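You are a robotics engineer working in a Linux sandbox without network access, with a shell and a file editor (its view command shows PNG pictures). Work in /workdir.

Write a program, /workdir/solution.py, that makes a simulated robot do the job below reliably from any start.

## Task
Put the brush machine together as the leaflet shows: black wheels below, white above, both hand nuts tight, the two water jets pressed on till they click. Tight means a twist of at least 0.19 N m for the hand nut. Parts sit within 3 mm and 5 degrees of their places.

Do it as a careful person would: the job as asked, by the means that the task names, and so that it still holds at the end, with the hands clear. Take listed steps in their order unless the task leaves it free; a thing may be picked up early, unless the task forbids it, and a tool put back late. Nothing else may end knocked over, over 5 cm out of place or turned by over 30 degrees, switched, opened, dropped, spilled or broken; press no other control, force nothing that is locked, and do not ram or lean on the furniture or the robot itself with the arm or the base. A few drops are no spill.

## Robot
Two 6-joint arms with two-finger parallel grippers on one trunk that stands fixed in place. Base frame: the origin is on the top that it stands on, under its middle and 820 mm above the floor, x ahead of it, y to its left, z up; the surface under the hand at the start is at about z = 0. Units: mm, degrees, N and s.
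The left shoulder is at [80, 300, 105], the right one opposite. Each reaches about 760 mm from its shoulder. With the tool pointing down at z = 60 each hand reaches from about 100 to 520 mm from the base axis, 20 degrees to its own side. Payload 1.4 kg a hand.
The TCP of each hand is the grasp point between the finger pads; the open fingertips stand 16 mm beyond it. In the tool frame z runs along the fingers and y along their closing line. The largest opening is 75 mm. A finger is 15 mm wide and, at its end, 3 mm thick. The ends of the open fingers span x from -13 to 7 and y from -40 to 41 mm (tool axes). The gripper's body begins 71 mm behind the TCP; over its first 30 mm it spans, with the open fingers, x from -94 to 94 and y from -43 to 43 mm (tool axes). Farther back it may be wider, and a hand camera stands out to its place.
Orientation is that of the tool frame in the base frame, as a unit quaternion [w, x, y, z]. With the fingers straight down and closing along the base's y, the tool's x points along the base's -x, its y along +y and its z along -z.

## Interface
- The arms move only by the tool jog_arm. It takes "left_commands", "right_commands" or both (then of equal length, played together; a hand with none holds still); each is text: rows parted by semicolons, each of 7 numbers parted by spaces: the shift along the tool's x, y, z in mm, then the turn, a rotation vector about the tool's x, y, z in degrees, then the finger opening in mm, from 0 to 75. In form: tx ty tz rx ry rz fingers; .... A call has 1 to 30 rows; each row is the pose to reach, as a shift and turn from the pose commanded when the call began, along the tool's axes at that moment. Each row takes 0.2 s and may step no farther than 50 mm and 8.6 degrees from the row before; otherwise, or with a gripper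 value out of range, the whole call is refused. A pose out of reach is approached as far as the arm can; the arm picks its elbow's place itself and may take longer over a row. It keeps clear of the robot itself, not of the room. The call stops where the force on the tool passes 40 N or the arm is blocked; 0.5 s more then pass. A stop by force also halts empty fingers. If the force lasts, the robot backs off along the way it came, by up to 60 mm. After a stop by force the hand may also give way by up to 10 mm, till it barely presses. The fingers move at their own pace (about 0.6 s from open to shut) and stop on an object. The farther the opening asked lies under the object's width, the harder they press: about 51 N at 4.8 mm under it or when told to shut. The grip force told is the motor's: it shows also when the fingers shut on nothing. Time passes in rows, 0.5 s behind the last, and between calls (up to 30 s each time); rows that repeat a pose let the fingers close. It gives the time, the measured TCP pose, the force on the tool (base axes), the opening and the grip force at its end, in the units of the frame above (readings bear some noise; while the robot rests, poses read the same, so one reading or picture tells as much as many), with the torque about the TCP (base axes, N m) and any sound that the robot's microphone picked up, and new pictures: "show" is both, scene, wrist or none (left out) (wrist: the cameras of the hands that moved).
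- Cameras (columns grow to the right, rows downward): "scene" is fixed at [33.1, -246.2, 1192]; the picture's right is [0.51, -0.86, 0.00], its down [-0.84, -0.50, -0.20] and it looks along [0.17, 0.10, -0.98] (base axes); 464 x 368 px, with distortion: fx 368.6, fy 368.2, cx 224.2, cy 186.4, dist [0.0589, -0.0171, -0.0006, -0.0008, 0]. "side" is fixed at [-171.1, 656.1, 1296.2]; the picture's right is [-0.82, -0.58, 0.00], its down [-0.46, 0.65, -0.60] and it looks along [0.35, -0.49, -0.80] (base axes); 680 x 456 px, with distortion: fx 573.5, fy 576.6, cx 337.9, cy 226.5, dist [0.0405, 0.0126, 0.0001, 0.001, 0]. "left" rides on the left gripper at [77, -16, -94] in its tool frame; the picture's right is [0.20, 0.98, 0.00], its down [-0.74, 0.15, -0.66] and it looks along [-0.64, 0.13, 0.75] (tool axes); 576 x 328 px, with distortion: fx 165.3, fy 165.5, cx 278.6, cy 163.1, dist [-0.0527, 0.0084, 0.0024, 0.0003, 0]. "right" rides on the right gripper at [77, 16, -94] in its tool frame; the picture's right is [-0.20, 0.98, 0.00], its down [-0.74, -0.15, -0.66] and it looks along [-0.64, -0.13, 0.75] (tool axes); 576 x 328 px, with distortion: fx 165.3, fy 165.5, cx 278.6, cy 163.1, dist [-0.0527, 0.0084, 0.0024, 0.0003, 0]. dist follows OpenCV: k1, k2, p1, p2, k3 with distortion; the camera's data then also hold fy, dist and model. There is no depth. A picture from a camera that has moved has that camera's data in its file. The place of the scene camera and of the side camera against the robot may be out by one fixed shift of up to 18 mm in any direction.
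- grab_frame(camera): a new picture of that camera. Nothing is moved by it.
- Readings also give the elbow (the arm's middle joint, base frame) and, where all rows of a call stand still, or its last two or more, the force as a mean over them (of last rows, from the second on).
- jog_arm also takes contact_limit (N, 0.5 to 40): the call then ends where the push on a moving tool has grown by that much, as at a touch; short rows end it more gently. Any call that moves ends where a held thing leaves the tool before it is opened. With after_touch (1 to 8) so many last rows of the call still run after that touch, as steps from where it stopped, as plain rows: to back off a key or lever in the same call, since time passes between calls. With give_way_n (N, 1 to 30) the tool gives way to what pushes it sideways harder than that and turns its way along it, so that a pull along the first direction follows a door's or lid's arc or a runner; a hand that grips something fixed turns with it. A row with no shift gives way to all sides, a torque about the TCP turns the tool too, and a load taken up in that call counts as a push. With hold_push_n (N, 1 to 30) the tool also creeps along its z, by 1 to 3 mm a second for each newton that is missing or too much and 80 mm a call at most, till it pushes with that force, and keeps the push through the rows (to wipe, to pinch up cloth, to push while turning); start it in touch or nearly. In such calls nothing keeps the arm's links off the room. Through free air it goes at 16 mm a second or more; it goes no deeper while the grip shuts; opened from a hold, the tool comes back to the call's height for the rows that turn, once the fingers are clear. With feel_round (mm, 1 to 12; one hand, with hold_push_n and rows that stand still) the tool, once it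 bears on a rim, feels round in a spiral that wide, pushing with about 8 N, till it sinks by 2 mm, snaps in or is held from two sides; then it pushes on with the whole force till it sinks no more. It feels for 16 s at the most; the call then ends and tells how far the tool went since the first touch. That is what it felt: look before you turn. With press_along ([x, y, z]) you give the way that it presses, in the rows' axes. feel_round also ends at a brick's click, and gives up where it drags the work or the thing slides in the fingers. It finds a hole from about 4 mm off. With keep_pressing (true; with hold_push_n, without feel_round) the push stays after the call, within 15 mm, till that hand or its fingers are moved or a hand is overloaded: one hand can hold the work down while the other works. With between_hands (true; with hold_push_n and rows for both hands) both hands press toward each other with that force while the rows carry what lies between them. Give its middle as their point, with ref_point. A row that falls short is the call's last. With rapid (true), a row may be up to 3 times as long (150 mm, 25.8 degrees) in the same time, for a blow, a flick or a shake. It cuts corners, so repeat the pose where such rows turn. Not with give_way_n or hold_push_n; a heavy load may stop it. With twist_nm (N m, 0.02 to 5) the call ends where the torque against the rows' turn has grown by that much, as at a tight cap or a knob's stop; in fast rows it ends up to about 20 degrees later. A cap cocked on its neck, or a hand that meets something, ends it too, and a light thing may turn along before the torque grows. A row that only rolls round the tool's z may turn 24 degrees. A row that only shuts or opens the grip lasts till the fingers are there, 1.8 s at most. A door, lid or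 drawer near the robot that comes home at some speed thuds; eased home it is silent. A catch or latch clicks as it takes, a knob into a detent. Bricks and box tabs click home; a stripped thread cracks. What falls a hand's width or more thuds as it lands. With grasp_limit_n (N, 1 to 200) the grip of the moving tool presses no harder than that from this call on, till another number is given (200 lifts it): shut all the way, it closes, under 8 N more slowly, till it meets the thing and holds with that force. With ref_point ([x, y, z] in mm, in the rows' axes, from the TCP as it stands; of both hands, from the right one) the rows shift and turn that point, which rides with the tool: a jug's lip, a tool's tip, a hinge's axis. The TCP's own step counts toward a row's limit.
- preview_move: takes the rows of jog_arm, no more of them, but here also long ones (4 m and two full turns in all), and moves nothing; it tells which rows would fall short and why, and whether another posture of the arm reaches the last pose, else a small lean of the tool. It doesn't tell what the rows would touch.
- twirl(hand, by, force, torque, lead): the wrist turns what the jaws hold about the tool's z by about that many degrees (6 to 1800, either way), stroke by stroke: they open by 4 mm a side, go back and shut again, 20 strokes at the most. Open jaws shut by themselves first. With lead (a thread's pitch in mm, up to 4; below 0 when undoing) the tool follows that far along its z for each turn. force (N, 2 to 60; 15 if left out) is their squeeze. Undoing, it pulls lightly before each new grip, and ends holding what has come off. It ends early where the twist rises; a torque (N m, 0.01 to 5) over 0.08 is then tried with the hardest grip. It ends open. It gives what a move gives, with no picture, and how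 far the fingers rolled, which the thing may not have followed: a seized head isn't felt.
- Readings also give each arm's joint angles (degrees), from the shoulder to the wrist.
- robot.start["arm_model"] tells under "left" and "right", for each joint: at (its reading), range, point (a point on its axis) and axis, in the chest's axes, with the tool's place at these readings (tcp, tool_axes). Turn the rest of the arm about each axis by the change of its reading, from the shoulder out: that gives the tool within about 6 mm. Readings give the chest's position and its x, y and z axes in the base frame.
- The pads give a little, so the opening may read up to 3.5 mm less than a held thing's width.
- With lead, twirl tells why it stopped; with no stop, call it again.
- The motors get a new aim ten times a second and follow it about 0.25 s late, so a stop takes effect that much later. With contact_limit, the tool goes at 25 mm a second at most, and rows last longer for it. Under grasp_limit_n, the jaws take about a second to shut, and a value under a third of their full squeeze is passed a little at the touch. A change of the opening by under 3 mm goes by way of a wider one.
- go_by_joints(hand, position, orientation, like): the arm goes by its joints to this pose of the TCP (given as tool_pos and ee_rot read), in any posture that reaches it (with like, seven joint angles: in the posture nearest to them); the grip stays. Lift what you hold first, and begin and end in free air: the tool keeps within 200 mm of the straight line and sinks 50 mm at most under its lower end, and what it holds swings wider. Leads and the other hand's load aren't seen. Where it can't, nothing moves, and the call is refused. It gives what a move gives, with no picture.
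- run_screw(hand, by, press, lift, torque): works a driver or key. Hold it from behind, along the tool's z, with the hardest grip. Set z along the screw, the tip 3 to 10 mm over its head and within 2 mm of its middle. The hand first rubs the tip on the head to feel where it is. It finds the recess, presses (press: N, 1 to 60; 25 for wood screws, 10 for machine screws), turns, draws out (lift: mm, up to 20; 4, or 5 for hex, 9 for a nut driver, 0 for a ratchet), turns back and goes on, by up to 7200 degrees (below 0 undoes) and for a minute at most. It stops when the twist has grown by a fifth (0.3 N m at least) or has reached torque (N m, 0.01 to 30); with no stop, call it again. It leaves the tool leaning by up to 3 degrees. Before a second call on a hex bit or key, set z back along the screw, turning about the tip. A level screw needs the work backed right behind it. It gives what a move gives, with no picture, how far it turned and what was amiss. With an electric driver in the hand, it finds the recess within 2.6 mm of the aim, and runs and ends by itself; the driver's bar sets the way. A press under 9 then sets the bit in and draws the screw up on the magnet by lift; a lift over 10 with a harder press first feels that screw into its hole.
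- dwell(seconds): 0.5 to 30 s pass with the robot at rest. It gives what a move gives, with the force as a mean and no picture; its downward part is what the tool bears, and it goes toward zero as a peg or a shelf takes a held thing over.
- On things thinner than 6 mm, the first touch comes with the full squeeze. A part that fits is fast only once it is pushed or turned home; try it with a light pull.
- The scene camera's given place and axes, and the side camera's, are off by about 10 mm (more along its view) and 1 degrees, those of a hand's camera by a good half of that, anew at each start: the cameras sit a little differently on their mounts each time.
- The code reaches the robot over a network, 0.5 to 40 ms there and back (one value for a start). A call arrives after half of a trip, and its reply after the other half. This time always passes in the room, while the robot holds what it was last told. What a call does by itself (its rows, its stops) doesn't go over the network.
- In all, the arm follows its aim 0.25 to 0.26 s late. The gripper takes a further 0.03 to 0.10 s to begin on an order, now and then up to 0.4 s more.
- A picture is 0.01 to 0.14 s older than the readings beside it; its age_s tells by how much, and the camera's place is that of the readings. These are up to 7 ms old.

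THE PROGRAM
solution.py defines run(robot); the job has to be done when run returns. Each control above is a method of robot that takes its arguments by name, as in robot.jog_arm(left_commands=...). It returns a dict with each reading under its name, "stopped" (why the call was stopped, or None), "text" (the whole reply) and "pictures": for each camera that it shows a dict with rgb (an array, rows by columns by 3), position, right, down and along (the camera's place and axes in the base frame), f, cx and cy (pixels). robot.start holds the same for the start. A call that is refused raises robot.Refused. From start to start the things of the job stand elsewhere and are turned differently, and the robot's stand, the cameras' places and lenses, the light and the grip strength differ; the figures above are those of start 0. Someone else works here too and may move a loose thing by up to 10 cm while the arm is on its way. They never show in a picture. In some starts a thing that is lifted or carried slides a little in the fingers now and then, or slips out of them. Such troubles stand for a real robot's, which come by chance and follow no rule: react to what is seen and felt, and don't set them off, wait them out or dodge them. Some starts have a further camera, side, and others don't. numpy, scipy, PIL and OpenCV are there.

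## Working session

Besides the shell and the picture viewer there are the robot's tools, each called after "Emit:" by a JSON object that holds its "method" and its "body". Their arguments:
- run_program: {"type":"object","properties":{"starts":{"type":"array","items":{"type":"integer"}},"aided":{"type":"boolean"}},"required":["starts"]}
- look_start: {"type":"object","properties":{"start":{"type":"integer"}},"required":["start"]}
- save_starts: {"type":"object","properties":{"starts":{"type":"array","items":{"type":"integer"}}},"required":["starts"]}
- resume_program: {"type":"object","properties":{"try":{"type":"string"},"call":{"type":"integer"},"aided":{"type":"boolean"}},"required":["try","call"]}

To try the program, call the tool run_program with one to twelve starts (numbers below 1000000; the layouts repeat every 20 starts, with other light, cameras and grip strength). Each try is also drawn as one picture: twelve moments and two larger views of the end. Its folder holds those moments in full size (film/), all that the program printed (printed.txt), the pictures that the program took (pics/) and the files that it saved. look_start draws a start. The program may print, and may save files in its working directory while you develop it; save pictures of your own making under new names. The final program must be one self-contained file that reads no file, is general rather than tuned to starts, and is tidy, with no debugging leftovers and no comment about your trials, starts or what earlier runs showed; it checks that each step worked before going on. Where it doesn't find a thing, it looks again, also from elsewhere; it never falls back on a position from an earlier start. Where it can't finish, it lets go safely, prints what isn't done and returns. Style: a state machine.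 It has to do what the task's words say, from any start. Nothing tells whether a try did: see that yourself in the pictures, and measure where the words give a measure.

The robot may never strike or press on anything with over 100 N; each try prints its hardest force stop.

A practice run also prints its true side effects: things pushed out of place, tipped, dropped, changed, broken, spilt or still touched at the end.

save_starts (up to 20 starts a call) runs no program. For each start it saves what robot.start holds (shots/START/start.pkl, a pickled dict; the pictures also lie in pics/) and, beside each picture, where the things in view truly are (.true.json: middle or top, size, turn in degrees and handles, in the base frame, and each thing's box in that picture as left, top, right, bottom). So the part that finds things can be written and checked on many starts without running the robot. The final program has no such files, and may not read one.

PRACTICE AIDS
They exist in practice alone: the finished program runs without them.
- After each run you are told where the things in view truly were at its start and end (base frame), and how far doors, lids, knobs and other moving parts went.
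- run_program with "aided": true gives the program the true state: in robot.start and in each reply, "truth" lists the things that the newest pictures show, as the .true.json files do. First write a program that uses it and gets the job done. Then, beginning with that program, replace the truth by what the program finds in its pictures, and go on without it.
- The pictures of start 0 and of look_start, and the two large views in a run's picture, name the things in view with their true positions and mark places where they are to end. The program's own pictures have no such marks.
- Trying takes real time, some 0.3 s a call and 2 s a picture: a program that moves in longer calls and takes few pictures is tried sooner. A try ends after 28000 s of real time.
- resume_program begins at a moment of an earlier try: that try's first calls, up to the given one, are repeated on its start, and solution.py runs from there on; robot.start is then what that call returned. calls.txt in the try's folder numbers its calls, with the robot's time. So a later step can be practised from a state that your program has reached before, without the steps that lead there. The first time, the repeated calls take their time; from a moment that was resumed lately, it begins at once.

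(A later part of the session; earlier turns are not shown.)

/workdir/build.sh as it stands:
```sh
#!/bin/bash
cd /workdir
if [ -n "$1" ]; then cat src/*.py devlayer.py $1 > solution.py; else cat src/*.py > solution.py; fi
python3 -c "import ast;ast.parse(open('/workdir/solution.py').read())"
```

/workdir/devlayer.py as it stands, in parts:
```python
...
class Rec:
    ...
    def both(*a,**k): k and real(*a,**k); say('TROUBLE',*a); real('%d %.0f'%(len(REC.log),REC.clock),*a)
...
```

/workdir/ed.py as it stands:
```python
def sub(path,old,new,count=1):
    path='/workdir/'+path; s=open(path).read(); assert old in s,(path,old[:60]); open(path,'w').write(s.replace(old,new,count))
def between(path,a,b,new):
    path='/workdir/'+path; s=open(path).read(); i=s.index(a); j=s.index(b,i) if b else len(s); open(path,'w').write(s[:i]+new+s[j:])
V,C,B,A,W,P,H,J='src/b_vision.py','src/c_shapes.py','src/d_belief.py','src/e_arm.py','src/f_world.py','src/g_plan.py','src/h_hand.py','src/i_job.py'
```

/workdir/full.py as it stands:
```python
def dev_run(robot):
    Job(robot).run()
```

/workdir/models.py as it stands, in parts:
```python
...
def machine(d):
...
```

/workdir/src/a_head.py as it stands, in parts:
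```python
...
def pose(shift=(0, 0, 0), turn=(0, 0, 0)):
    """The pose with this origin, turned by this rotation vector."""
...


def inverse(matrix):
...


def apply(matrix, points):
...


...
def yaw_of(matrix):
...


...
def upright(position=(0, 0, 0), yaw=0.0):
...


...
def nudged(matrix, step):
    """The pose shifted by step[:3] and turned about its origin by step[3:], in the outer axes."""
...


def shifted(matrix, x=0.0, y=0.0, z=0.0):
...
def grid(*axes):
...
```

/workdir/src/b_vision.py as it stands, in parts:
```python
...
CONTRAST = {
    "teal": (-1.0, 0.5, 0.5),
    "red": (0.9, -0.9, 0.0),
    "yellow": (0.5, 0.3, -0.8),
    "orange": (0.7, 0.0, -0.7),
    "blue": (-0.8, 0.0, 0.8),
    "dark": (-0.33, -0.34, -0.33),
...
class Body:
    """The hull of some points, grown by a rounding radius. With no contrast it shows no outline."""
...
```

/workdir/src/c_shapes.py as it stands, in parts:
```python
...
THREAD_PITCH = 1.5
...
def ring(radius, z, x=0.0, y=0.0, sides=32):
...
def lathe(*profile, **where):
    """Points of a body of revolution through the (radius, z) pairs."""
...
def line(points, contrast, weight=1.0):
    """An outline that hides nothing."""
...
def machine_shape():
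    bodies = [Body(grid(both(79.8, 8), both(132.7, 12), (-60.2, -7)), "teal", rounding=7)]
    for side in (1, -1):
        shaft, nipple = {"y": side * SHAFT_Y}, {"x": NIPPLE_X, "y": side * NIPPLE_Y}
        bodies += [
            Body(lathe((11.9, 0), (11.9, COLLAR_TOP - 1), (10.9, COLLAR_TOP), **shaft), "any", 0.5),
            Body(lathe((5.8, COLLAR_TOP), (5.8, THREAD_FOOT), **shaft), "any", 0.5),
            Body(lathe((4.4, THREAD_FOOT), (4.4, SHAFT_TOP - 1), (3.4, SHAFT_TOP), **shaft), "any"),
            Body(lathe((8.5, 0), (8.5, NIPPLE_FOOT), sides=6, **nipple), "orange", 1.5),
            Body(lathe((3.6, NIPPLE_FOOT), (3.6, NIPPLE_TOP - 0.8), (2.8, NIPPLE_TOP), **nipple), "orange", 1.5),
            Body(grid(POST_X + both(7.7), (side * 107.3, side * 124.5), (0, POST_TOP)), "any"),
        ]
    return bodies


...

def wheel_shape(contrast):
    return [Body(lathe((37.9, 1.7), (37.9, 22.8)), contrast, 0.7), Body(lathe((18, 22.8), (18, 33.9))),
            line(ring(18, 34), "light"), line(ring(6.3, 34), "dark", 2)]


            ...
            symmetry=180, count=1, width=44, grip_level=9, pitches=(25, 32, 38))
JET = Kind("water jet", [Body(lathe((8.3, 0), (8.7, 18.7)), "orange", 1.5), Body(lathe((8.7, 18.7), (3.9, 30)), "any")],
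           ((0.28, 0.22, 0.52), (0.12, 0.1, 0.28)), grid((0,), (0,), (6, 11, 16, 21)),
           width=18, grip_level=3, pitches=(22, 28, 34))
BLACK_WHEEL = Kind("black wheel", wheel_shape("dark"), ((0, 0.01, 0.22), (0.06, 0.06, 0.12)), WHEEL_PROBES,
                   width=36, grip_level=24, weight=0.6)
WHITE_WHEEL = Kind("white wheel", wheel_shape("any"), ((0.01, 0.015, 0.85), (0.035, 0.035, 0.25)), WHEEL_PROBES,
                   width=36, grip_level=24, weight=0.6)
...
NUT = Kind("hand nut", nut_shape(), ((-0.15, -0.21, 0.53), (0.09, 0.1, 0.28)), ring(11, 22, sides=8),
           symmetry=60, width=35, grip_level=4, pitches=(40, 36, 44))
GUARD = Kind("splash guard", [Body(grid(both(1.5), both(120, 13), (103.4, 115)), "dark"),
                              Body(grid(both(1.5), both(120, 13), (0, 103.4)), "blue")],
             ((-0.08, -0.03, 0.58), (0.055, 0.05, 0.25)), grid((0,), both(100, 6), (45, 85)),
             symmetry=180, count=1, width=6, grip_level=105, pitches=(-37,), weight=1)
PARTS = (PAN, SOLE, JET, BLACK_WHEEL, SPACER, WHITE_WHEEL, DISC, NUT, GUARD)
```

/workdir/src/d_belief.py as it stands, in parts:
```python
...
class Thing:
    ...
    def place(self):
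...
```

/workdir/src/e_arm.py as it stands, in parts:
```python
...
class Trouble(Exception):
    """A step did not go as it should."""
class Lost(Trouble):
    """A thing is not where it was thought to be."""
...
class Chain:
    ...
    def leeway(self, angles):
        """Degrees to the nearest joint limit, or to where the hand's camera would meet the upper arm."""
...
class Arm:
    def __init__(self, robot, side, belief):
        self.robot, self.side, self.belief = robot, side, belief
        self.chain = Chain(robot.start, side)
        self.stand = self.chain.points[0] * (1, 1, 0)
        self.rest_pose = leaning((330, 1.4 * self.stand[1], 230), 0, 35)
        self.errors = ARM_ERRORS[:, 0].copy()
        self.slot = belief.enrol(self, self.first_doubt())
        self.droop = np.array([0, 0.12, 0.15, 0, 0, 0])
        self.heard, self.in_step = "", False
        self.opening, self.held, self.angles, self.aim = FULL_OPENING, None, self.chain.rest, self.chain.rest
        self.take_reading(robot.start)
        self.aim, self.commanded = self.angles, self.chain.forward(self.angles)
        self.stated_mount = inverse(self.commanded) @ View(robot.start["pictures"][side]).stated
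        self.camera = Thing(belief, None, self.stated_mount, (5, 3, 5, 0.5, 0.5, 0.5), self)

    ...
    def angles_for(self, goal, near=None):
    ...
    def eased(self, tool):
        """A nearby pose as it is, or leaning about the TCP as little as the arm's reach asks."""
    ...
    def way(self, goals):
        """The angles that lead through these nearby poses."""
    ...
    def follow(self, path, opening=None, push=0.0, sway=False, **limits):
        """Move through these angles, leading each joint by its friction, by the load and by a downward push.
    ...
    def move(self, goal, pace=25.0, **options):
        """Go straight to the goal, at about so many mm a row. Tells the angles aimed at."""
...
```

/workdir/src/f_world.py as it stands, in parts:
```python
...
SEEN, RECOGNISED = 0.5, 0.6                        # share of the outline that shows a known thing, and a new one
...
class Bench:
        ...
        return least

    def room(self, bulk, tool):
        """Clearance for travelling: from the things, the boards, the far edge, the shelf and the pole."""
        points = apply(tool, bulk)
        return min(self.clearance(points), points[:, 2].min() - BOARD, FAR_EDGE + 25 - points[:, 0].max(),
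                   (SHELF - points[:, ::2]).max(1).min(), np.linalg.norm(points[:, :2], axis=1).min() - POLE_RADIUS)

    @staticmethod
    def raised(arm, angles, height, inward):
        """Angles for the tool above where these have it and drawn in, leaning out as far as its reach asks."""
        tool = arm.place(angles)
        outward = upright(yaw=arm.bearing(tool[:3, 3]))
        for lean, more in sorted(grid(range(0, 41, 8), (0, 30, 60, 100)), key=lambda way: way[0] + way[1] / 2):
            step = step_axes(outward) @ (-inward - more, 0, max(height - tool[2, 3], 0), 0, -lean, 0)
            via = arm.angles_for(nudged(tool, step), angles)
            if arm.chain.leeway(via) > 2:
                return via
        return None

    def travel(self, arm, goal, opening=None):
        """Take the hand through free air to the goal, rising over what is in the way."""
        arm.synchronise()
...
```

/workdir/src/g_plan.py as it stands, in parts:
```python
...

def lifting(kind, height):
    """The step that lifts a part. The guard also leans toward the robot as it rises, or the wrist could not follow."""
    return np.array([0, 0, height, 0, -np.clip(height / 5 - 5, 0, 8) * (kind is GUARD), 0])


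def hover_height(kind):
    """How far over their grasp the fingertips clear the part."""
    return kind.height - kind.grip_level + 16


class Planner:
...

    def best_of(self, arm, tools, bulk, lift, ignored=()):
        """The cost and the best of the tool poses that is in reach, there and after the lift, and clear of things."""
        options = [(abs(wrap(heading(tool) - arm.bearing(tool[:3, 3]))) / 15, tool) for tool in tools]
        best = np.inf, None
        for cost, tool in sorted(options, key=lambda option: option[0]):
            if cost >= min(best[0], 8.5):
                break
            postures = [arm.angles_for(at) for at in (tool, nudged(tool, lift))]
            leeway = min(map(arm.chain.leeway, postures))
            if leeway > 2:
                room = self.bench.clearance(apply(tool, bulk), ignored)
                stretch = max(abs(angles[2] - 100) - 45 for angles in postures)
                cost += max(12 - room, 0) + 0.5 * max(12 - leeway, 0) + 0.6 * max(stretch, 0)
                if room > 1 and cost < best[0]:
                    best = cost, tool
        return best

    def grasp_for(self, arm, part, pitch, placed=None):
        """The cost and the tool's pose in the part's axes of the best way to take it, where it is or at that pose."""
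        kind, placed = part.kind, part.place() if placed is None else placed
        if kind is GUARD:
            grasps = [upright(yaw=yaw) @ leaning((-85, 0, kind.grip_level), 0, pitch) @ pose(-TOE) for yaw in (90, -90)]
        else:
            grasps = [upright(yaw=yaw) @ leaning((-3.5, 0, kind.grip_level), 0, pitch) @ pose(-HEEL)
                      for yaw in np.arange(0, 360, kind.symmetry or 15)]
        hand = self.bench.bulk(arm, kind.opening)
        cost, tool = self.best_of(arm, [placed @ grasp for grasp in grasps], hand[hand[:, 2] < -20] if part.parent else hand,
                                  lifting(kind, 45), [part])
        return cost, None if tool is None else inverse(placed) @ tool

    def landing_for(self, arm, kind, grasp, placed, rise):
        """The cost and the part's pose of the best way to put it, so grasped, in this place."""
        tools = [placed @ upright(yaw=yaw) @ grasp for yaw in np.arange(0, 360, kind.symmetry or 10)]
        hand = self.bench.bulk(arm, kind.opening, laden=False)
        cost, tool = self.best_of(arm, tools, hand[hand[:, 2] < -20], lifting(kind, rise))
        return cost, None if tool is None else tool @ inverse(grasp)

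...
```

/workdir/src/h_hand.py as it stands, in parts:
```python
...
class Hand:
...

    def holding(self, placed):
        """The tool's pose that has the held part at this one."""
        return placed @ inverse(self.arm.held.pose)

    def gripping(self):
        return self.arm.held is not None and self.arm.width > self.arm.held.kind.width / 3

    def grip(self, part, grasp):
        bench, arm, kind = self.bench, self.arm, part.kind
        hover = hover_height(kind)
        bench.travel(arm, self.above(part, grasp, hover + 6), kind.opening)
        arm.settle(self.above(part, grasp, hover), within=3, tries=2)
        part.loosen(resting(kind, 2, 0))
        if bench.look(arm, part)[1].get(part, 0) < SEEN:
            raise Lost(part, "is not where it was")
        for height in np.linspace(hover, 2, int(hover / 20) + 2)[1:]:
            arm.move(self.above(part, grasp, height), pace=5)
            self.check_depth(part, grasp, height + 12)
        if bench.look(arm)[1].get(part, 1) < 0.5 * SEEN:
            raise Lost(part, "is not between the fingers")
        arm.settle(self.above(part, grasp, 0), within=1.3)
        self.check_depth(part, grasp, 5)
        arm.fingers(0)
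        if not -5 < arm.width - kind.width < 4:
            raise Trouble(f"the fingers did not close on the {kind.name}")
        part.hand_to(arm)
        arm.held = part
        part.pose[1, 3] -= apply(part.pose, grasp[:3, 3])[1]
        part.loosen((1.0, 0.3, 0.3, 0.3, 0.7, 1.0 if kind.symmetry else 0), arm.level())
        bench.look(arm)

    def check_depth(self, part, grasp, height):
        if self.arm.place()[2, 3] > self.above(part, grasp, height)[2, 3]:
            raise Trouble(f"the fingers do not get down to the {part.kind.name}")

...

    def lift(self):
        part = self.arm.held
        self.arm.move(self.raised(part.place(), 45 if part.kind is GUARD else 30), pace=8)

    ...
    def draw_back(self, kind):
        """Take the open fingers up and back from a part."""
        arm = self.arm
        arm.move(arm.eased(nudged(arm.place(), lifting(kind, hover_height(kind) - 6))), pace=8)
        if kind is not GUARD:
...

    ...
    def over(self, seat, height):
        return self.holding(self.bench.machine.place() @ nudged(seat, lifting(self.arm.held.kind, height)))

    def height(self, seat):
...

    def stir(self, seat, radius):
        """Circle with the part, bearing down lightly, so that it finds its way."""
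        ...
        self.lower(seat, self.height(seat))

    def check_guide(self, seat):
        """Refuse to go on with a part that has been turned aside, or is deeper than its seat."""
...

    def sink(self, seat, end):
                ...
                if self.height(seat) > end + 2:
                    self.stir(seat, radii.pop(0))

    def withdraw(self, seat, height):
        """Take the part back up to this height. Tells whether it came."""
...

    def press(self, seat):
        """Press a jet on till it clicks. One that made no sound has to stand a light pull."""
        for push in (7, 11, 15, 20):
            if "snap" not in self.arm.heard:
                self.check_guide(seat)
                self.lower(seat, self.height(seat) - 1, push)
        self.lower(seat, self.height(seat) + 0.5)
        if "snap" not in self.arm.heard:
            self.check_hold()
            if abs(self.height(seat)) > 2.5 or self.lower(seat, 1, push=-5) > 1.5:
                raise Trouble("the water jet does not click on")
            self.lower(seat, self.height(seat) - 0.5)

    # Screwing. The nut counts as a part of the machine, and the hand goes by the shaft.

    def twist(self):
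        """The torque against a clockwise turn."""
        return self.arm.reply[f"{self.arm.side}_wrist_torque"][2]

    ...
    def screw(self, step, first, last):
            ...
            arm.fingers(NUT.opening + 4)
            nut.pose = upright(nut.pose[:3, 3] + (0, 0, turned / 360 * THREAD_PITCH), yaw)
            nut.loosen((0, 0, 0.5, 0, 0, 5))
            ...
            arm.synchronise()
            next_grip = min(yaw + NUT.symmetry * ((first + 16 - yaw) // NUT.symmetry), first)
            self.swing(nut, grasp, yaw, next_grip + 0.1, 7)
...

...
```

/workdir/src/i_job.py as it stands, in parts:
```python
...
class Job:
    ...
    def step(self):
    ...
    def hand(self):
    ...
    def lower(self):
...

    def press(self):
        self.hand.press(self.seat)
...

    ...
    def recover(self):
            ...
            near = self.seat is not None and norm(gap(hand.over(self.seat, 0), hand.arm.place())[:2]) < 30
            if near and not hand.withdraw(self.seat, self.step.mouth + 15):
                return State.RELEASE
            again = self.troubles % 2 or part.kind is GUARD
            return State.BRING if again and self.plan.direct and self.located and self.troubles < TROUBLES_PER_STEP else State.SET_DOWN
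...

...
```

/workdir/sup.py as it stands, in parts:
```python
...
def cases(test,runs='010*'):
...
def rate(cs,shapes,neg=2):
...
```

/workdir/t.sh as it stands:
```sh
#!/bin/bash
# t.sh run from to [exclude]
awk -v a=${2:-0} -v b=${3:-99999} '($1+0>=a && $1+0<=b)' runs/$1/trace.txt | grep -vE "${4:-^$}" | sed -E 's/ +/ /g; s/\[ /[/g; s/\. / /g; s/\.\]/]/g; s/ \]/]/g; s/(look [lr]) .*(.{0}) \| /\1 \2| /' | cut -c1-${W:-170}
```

View /workdir/tmp/v.png

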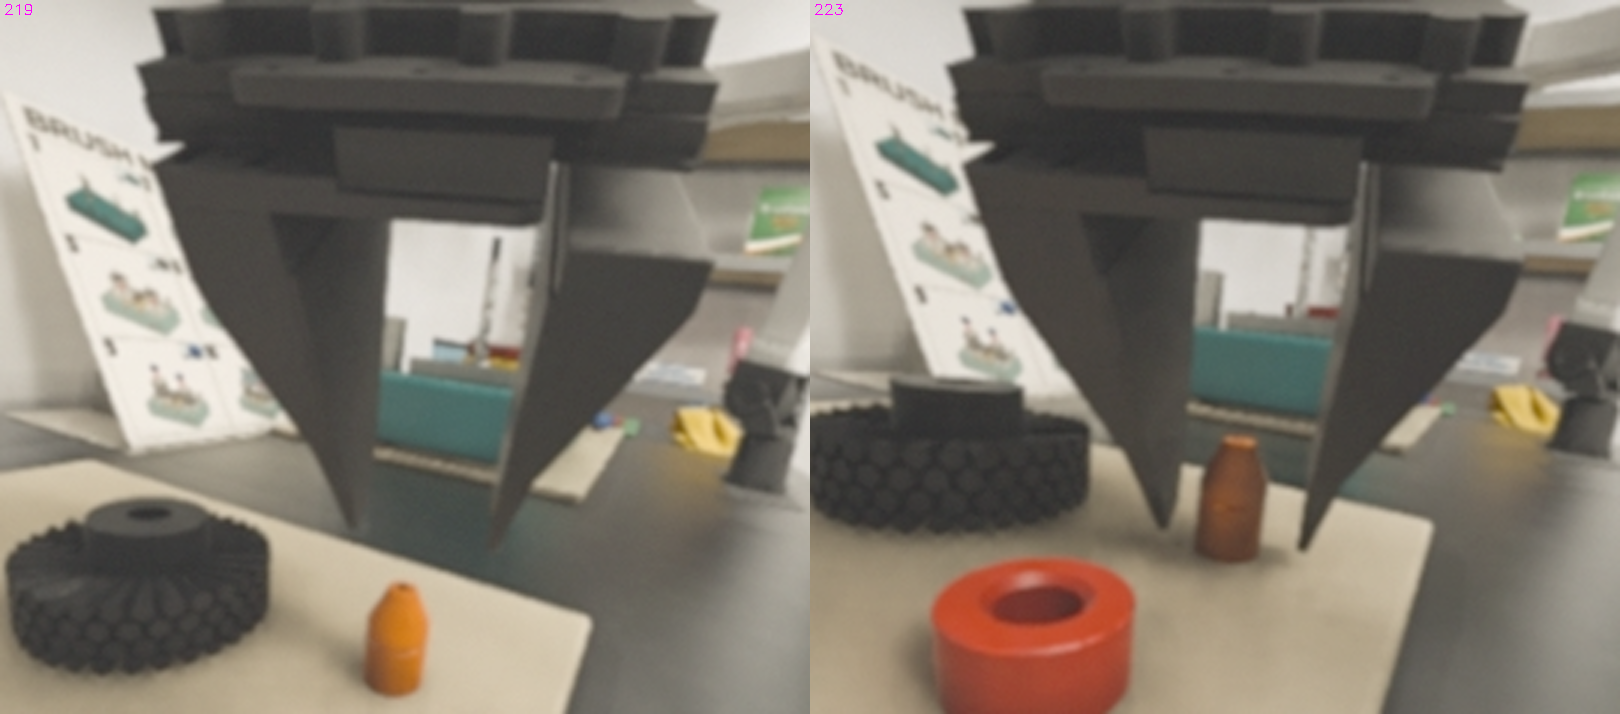

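```bash
cd /workdir && python3 - <<'E'
from ed import *
sub(V,'''    "orange": (0.7, 0.0, -0.7),
''','''    "orange": (0.5, -0.25, -0.75),
    "brass": (0.7, 0.0, -0.7),
''')
sub(C,'**nipple), "orange", 1.5)','**nipple), "brass", 1.5)',2)
sub(C,'Body(lathe((8.7, 18.7), (3.9, 30)), "any")]','Body(lathe((8.7, 18.7), (3.9, 30)), "orange")]')
sub(C,'''def wheel_shape(contrast):
    return [Body(lathe((37.9, 1.7), (37.9, 22.8)), contrast, 0.7), Body(lathe((18, 22.8), (18, 33.9))),
            line(ring(18, 34), "light"), line(ring(6.3, 34), "dark", 2)]''','''def wheel_shape(brush, hub):
    return [Body(lathe((37.9, 1.7), (37.9, 22.8)), brush, 0.7), Body(lathe((18, 22.8), (18, 33.9))),
            line(ring(18, 34), hub), line(ring(6.3, 34), "dark", 2)]''')
sub(C,'wheel_shape("dark")','wheel_shape("dark", "any")')
sub(C,'wheel_shape("any")','wheel_shape("any", "light")')
E
./build.sh full.py; cat > sup2.py <<'E'
from sup import *
CONTRAST['b2']=(-0.8,-0.1,0.5); CONTRAST['b3']=(-0.9,-0.2,0.3)
def guard(a,b): return [Body(grid(both(1.5), both(120, 13), (103.4, 115)), a),Body(grid(both(1.5), both(120, 13), (0, 103.4)), b)]
cs=cases(lambda lk,t:t['name']=='splash guard' and not t['held'] and t['support'] is not None and lk['state'] in('pick','survey','search') and (t['lead'] or lk['state']!='pick'))
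cs=[c for c in cs if c[2]['lead']]+[c for c in cs if not c[2]['lead']][::4]
print('guard'); P,N=rate(cs,[guard('dark','blue'),guard('any','any'),guard('dark','any'),guard('dark','b2'),guard('b3','b3')],2); print(P[[c[2]['lead'] for c in cs]].T)
E
timeout 560 python3 sup2.py; grep -E "^(76[0-9]|77[0-9]) " runs/010_start20/trace.txt | grep look | cut -c1-170; timeout 300 python3 replay.py 010_start20 762,772 "scale=2,cols=2"
```

```text
guard
26 pos min [0.41 0.51 0.52 0.35 0.29] p10 [0.57 0.67 0.67 0.41 0.32] med [0.95 0.92 0.92 0.65 0.58]
    51 neg max [0.65 0.55 0.58 0.66 0.69] p90 [0.31 0.43 0.41 0.3  0.36] med [0.07 0.2  0.14 0.09 0.1 ]
[[0.41 0.46 0.68 0.67 0.72 0.81 0.47 0.76 0.9  0.74 0.73]
 [0.69 0.67 0.68 0.61 0.88 0.89 0.51 0.78 0.95 0.75 0.67]
 [0.67 0.67 0.68 0.6  0.87 0.8  0.52 0.78 0.94 0.75 0.67]
 [0.65 0.67 0.6  0.61 0.75 0.67 0.44 0.71 0.82 0.68 0.85]
 [0.61 0.53 0.51 0.54 0.8  0.64 0.55 0.67 0.79 0.66 0.78]]
762 1659   look r macbas:1.00 splgua:0.47 | splgua[-1.6  3.5 -0.7] y0.9 macbas[-5.   2.5 -0.2] y0.3
768 1673   look r  | 
768 1673   look r splgua:0.97 | 
772 1688   look r macbas:1.00 splgua:0.62 | splgua[-2.   2.9 -1.5] y0.7 macbas[-5.   2.5 -0.2] y0.3
775 1690   look r macbas:1.00 splgua:0.63 | macbas[-5.   2.5 -0.2] y0.3
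778 1696   look r macbas:1.00 | macbas[-5.   2.5 -0.2] y0.3
```

View /workdir/tmp/v.png

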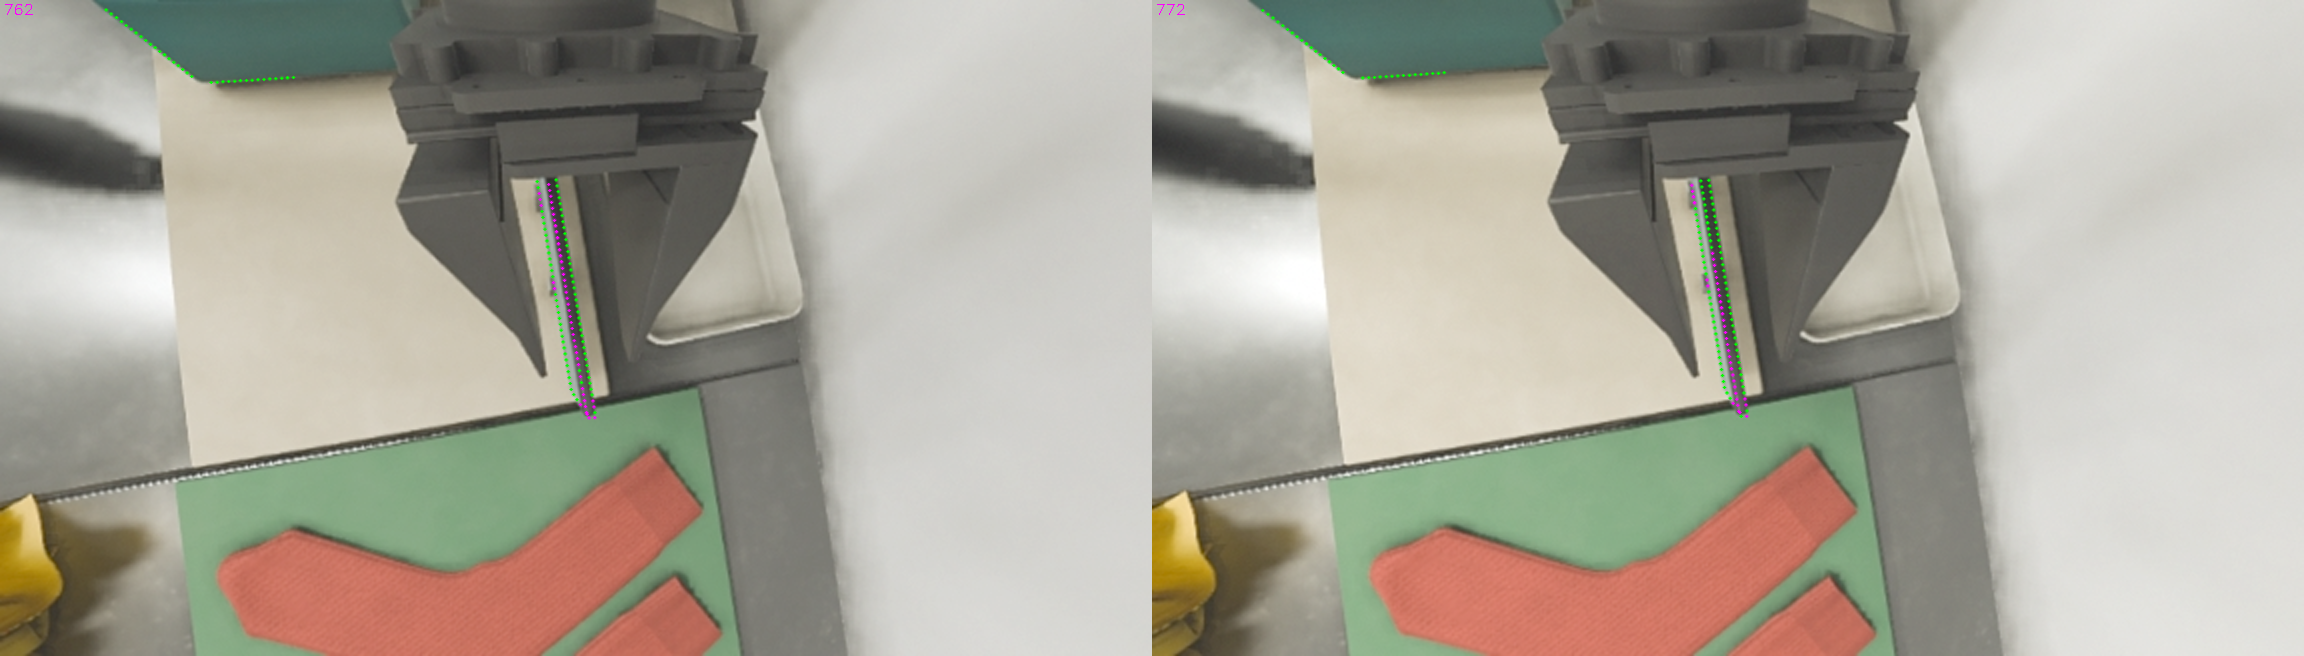

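```bash
cd /workdir && python3 - <<'E'
from ed import *
sub(C,'(0, 103.4)), "blue")]','(0, 103.4)), "any")]')
sub(C,'pitches=(-37,)','pitches=(-37, -40)')
between(P,"def lifting(","def hover_height",'''def lifting(kind, height, share=1.0):
    """The step that lifts a part. The guard may also lean toward the robot as it rises, for the wrist to follow."""
    return np.array([0, 0, height, 0, -share * np.clip(2 + height / 7, 0, 12) * (kind is GUARD), 0])


''')
between(P,"    def best_of(","        options =",'''    def best_of(self, arm, tools, bulk, lifts, ignored=()):
        """The cost and the best of the tool poses that is clear of things, and in reach after each of the lifts."""
''')
sub(P,"postures = [arm.angles_for(at) for at in (tool, nudged(tool, lift))]","postures = [arm.angles_for(nudged(tool, lift)) for lift in lifts]")
sub(P,"lifting(kind, 45), [part])","[lifting(kind, height) for height in (0, 45)], [part])")
sub(P,"hand[hand[:, 2] < -20], lifting(kind, rise))","hand[hand[:, 2] < -20], [lifting(kind, height) for height in (0, rise)])")
between(H,"    @staticmethod\n    def above(","    def lift(self)",'''    def risen(self, kind, placed, grasp, height):
        """The tool's pose that has a part, so grasped, this far over that pose, leaning as little as the reach asks."""
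        tools = [nudged(placed, lifting(kind, height, share)) @ grasp for share in np.linspace(0, 1, 7 if kind is GUARD else 1)]
        return next((tool for tool in tools[:-1] if self.arm.chain.leeway(self.arm.angles_for(tool)) > 3), tools[-1])

    def above(self, part, grasp, height):
        """The tool's pose this far over the grasp, level even if the part is not."""
        tool = upright(yaw=yaw_of(part.place())) @ grasp
        tool[:3, 3] = apply(part.place(), grasp[:3, 3])
        return self.risen(part.kind, tool, pose(), height)

    def raised(self, placed, height):
        """The tool's pose that has the held part this far over that one."""
        return self.risen(self.arm.held.kind, placed, inverse(self.arm.held.pose), height)

''')
between(H,"    def holding(self","    def gripping","")
sub(H,"        return self.holding(self.bench.machine.place() @ nudged(seat, lifting(self.arm.held.kind, height)))","        return self.raised(self.bench.machine.place() @ seat, height)")
sub(H,"arm.move(arm.eased(nudged(arm.place(), lifting(kind, hover_height(kind) - 6))), pace=8)","arm.move(arm.eased(shifted(arm.place(), z=hover_height(kind) - 6)), pace=8)")
sub(H,"        self.arm.move(self.raised(part.place(), 45 if part.kind is GUARD else 30), pace=8)",
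"""        placed = upright(part.place()[:3, 3], yaw_of(part.place()))
        self.arm.follow(self.arm.way(self.raised(placed, height) for height in np.arange(8, 50 if part.kind is GUARD else 35, 8)))""")
sub(H,"""[1].get(part, 0) < SEEN:
            raise Lost(part, "is not where it was")""","""[1].get(part, 0) < 0.85 * SEEN:
            raise Lost(part, "is not where it was")""")
sub(H,"""            raise Trouble(f"the fingers did not close on the {kind.name}")""","""            raise Lost(part, "is not between the closed fingers")""")
sub(H,"""        part.pose[1, 3] -= apply(part.pose, grasp[:3, 3])[1]
""","""        part.pose = self.squared(part.pose, grasp)
""")
sub(H,"    def check_depth(",'''    @staticmethod
    def squared(placed, grasp):
        """A part's pose in the tool's axes once the closing pads have centred it and set it square."""
        point, across = apply(placed, grasp[:3, 3]), placed[:3, :3] @ grasp[:3, 1]
        return pose(point * (1, 0, 1), np.degrees(np.cross(across, (0, 1, 0)))) @ pose(-point) @ placed

    def check_depth(''')
between(H,"    def stir(","    def check_guide",'''    def stir(self, seat, radius, push):
        """Circle with the part while bearing down, so that it finds its way."""
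        centre, shares = self.over(seat, self.height(seat) - 0.5), np.arange(1, 25) / 24
        sizes = radius * np.minimum(np.minimum(3 * shares, 1), 6 * (1 - shares))
        circle = (shifted(centre, size * np.cos(angle), size * np.sin(angle)) for size, angle in zip(sizes, 6 * np.pi * shares))
        self.arm.follow(self.arm.way(circle), push=push)
        self.lower(seat, self.height(seat))

''')
sub(H,"""                    self.stir(seat, radii.pop(0))
""","""                    radius = radii.pop(0)
                    self.stir(seat, radius, 2 + radius)
""")
between(H,"    def press(","    # Screwing",'''    def press(self, seat):
        """Press a jet on till it clicks: straight down at first, then circling, each time afresh from a little higher."""
        for push, radius in ((7, 0), (11, 0), (9, 1.5), (13, 2.5), (17, 1.5), (11, 4)):
            self.check_guide(seat)
            if radius:
                self.lower(seat, 4)
                self.lower(seat, -2, push)
            if radius and "snap" not in self.arm.heard:
                self.stir(seat, radius, push)
            elif "snap" not in self.arm.heard:
                self.lower(seat, self.height(seat) - 1, push)
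            if "snap" in self.arm.heard:
                self.lower(seat, self.height(seat) + 0.5)
                return
        raise Trouble("the water jet does not click on")

''')
sub(J,"""            if near and not hand.withdraw(self.seat, self.step.mouth + 15):
""","""            if near and not hand.withdraw(self.seat, self.step.mouth + 15):
                self.fastened = part.kind is JET
""")
sub(A,"1.4 * self.stand[1], 230)","1.4 * self.stand[1], 240)")
E
grep -n "holding" src/*.py devlayer.py; grep -n "swing" devlayer.py | head -2
```

```text
57:    trace(Hand,'swing',lambda j,r,nut,grasp,a,b,*c,**k:'%.0f>%.0f at %.1f h %.1f tw %.2f %s %s'%(a,b,j.hand_yaw(grasp),nut.pose[2,3]-111,j.twist(),force(j.arm),near_truth(nut)) if k else None)
```

```bash
cd /workdir && python3 - <<'E'
from ed import *
between(H,"    def stir(","        sizes =",'''    def stir(self, seat, height, radius, push):
        """Circle with the part while bearing down toward this height, so that it finds its way."""
        centre, shares = self.over(seat, height), np.arange(1, 25) / 24
''')
sub(H,"self.stir(seat, radius, 2 + radius)","self.stir(seat, self.height(seat) - 0.5, radius, 2 + radius)")
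between(H,"    def press(","    # Screwing",'''    def press(self, seat):
        """Press a jet on till it clicks: straight down at first, then circling, each time afresh from a little higher."""
        presses = [(7, 0), (11, 0), (9, 1.5), (13, 2.5), (17, 1.5), (11, 4)]
        while "snap" not in self.arm.heard:
            if not presses:
                raise Trouble("the water jet does not click on")
            push, radius = presses.pop(0)
            self.check_guide(seat)
            if radius:
                self.lower(seat, 4)
                self.stir(seat, -1.5, radius, push)
            else:
                self.lower(seat, self.height(seat) - 1, push)
        self.lower(seat, self.height(seat) + 0.5)

''')
E
for s in 20 21 22 23 24 25 28 29 30 34 41; do echo -n "$s: "; awk '/> screw/{f=1} /> verify/{f=0} f&&/fingers 0/{printf "%s ",substr($NF,2,2)} f&&/> screw/{printf "| "}' runs/010_start$s/trace.txt; echo; done; W=150 ./t.sh 010_start41 618 650 "settle|fingers 55" | head -30; grep -E "^6[234][0-9] .*look" runs/010_start41/trace.txt | grep -o "hannut:[0-9.]*" | tr '\n' ' '
```

```text
20: | 33 33 33 33 34 34 33 33 34 34 33 33 34 34 33 34 33 33 | 33 33 33 34 34 34 34 33 33 33 33 33 34 33 34 33 33 34 
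21: | 36 37 38 38 34 36 38 38 37 34 36 38 38 37 34 36 38 38 37 34 | 34 34 33 34 34 33 33 34 34 33 33 34 33 33 34 33 34 33 
22: | 37 37 38 38 37 33 37 38 36 33 37 38 37 33 37 38 38 36 33 37 38 37 33 | 33 33 33 33 33 33 34 33 33 33 33 34 33 33 33 33 33 33 33 34 33 33 33 33 33 33 33 33 34 33 34 34 33 33 33 
23: | 33 33 33 33 33 33 33 33 33 33 33 33 33 33 33 33 33 33 | 33 33 33 33 34 33 34 34 33 34 34 33 34 33 33 33 34 33 
24: | 33 33 33 33 33 33 33 33 33 33 33 33 33 33 33 33 33 33 | 33 33 33 33 33 33 33 33 34 33 33 33 33 34 33 33 33 33 
25: | 33 33 36 34 36 33 34 36 38 38 37 33 34 34 36 36 36 36 | 37 38 37 33 33 37 38 38 38 38 38 38 38 38 37 34 33 33 33 37 38 38 38 38 33 37 37 
28: | 34 34 37 38 38 38 37 34 34 33 36 36 37 38 38 38 37 33 33 | 36 38 38 38 33 36 38 38 37 34 36 37 38 38 34 36 37 38 38 37 
29: | 33 33 33 33 33 33 33 33 33 33 33 33 33 33 33 33 33 33 | 34 34 33 33 33 33 33 33 33 33 33 33 33 33 33 34 33 33 
30: | 34 34 34 34 33 34 33 33 33 33 33 34 33 34 34 34 33 34 | 33 36 38 38 37 34 34 36 38 38 37 34 33 33 34 33 36 38 38 
34: | 34 34 33 34 33 33 34 33 33 33 34 33 33 33 33 34 34 33 | 36 37 38 38 38 33 36 38 38 38 34 33 36 38 38 38 33 33 36 36 
41: | 34 33 34 34 35 34 35 33 34 34 33 33 33 34 33 36 37 38 | 36 38 38 37 33 36 38 38 37 33 36 37 38 38 33 36 37 38 38 36 
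621 1324 look r | hannut[5 2.8 -0.4] y0.4 macbas[5.4 2.8 -0.2] y0.2
622 1326 fingers 0 F[-6.1 -1.3 0.4] w34.5
623 1331 swing 90>-25 at -23.5 h 2.3 tw 0.04 F[-0.5 -3.8 0.5] w33.9 T[354 -92 206] y38.0 t0
627 1337 look r | hannut[5 2.8 0] y-0.8 macbas[5.4 2.8 -0.2] y0.2
628 1339 fingers 0 F[-2.2 -1.2 0.2] w33.9
630 1349 swing 90>-25 at -23.2 h 1.7 tw 0.13 F[-1.7 -3.6 -0.4] w34.2 T[354 -92 206] y-82.0 t0
634 1355 look r | hannut[5 2.8 -0.5] y-1.0 macbas[5.4 2.8 -0.2] y0.2
635 1356 fingers 0 F[-5.1 0.5 0.2] w36.0
637 1364 swing 90>-25 at -23.1 h 1.2 tw 0.09 F[-2 -2.3 -0.1] w35.8 T[354 -92 205] y165.0 t0
641 1371 look r | hannut[5 2.8 0.1] y-6.5 macbas[5.4 2.8 -0.2] y0.2
642 1373 fingers 0 F[-6.6 -0.7 -1.2] w37.8
644 1381 swing 90>-25 at -23.2 h 0.8 tw 0.11 F[-0.5 -4.2 0.6] w37.3 T[354 -92 205] y52.0 t0
648 1388 look r | hannut[5.1 2.8 -0.4] y-2.1 macbas[5.4 2.8 -0.2] y0.2
649 1389 fingers 0 F[-6.3 0.2 -0.1] w38.2
650 1394 !! stopped in row 17 (right hand): the torque grew by the amount asked; the commanded pose is now the measured one {}
650 1394 swing 90>-25 at 42.2 h 0.3 tw 0.00 F[-0.1 0.3 -0.7] w38.2 T[354 -92 205] y5.0 t0
hannut:0.67 hannut:0.88 hannut:0.59 hannut:0.46 hannut:0.64 
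```

```bash
cd /workdir && python3 - <<'E'
from ed import *
sub(H,"nut.pose = upright(nut.pose[:3, 3] + (0, 0, turned / 360 * THREAD_PITCH), yaw)","nut.pose = upright(nut.pose[:3, 3] + (0, 0, turned / 360 * THREAD_PITCH), yaw_of(nut.pose) + turned)")
sub(H,"next_grip = min(yaw + NUT.symmetry * ((first + 16 - yaw) // NUT.symmetry), first)","next_grip = min(first + 16 - (first + 16 - yaw_of(nut.pose)) % NUT.symmetry, first)")
E
./build.sh full.py && sed -n 1,200p fake.py | head -120
```

```text
"""A crude stand-in for the robot: perfect joints, pictures from nowhere. Only for catching slips in the code."""
import sys, pickle, numpy as np
from tools import load, truth
src=open('/workdir/solution.py').read(); G={}; exec(compile(src,'/workdir/solution.py','exec'),G); globals().update(G)
class Fake:
    class Refused(Exception): pass
    def __init__(s,n):
        s.start=load(n); s.last={k:v for k,v in s.start.items() if k not in('pictures','arm_model')}; s.ch={h:Chain(s.start,h) for h in('left','right')}
        s.q={h:s.ch[h].rest.copy() for h in s.ch}; s.cmd={h:s.ch[h].forward(s.q[h]) for h in s.ch}
        s.M={h:inverse(s.cmd[h])@View(s.start['pictures'][h]).stated for h in s.ch}; s.job=None
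    def put(s,h,T):
        q=s.ch[h].solve(T,s.q[h]); assert q is not None
        if s.ch[h].leeway(q)<-1.5: print('LIMIT',q)
        a=getattr(JOB[0].bench,h) if JOB else None
        if a and a.held: q=q-np.degrees(s.ch[h].jacobian(q).T@np.array([0,0,a.held.kind.weight*np.degrees(.001),0,0,0])/STIFFNESS)
        q=np.clip(s.q[h],q-FRICTION*1.05,q+FRICTION*.95); T=s.ch[h].forward(q)
        s.q[h]=q; x,y,z,w=Rotation.from_matrix(T[:3,:3]).as_quat()
        s.last.update({h+'_tool_pos':T[:3,3].tolist(),h+'_ee_rot':[w,x,y,z],h+'_joint angles':np.insert(q,2,0).tolist()}); s.last['clock']+=.2
    def jog_arm(s,**k):
        for h in s.ch:
            if h+'_commands' in k:
                rows=np.array([r.split() for r in k[h+'_commands'].split(';')],float); assert len(rows)<=30
                d=np.diff(np.vstack([np.zeros(7),rows]),axis=0); assert np.linalg.norm(d[:,:3],axis=1).max()<50 and np.linalg.norm(d[:,3:6],axis=1).max()<8.6,d
                hit='twist_nm' in k and JOB[0].plan.part.pose[2,3]<111.3
                if hit: rows=rows[:5]
                for r in rows: T=s.cmd[h]@pose(r[:3],r[3:6]); s.put(h,T)
                s.cmd[h]=T; s.last[h+'_grip_width']=max(r[6],s.width)
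        s.last['clock']+=.5; s.last['heard']='snap' if JOB[0].to_do and JOB[0].step.kind is JET else ''; s.last['right_wrist_torque']=[0,0,2.5]; s.last['stopped']='torque' if hit else None; return dict(s.last)
    width=0
    def go_by_joints(s,hand,position,orientation,like):
        w,x,y,z=orientation; s.cmd[hand]=pose(position,Rotation.from_quat([x,y,z,w]).as_rotvec(degrees=True)); s.put(hand,s.cmd[hand]); return dict(s.last)
    def grab_frame(s,camera):
        p=dict(s.start['pictures'][camera])
        if camera in s.ch: T=s.ch[camera].forward(s.q[camera])@s.M[camera]; p.update(position=T[:3,3],right=T[:3,0],down=T[:3,1],along=T[:3,2])
        return dict(pictures={camera:p},stopped=None,text='')
n=int(sys.argv[1]); R=Fake(n); R.start['truth']=truth(n)
JOB=[]; ji=Job.__init__
def ini(j,*a): ji(j,*a); JOB.append(j)
Job.__init__=ini
def look(b,arm,lead=None,view=None):
    if len(b.things)==1 and arm.side=='left': b.machine.pose=upright((354,-166,82))
    return view or b.picture(arm),{t:1 for t in b.things}
def find(b,arm,view,kind,*a,**k):
    T=[x for x in truth(n) if NAMES[x['name']] is kind]; i=len(b.of_kind(kind))
    if i<len(T): x=T[i]; return b.add(kind,upright((*x['centre'][:2],12),x['yaw']+(0 if kind is NUT else 90)),resting(kind,2))
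Bench.look=look; Bench.find=find; Bench.calibrate_camera=lambda b,a:None
pk=Hand.grip
def pick(j,part,*a): R.width=part.kind.width-1; return pk(j,part,*a)
Hand.grip=pick
import os; os.chdir('/workdir/tmp'); run(R)
```

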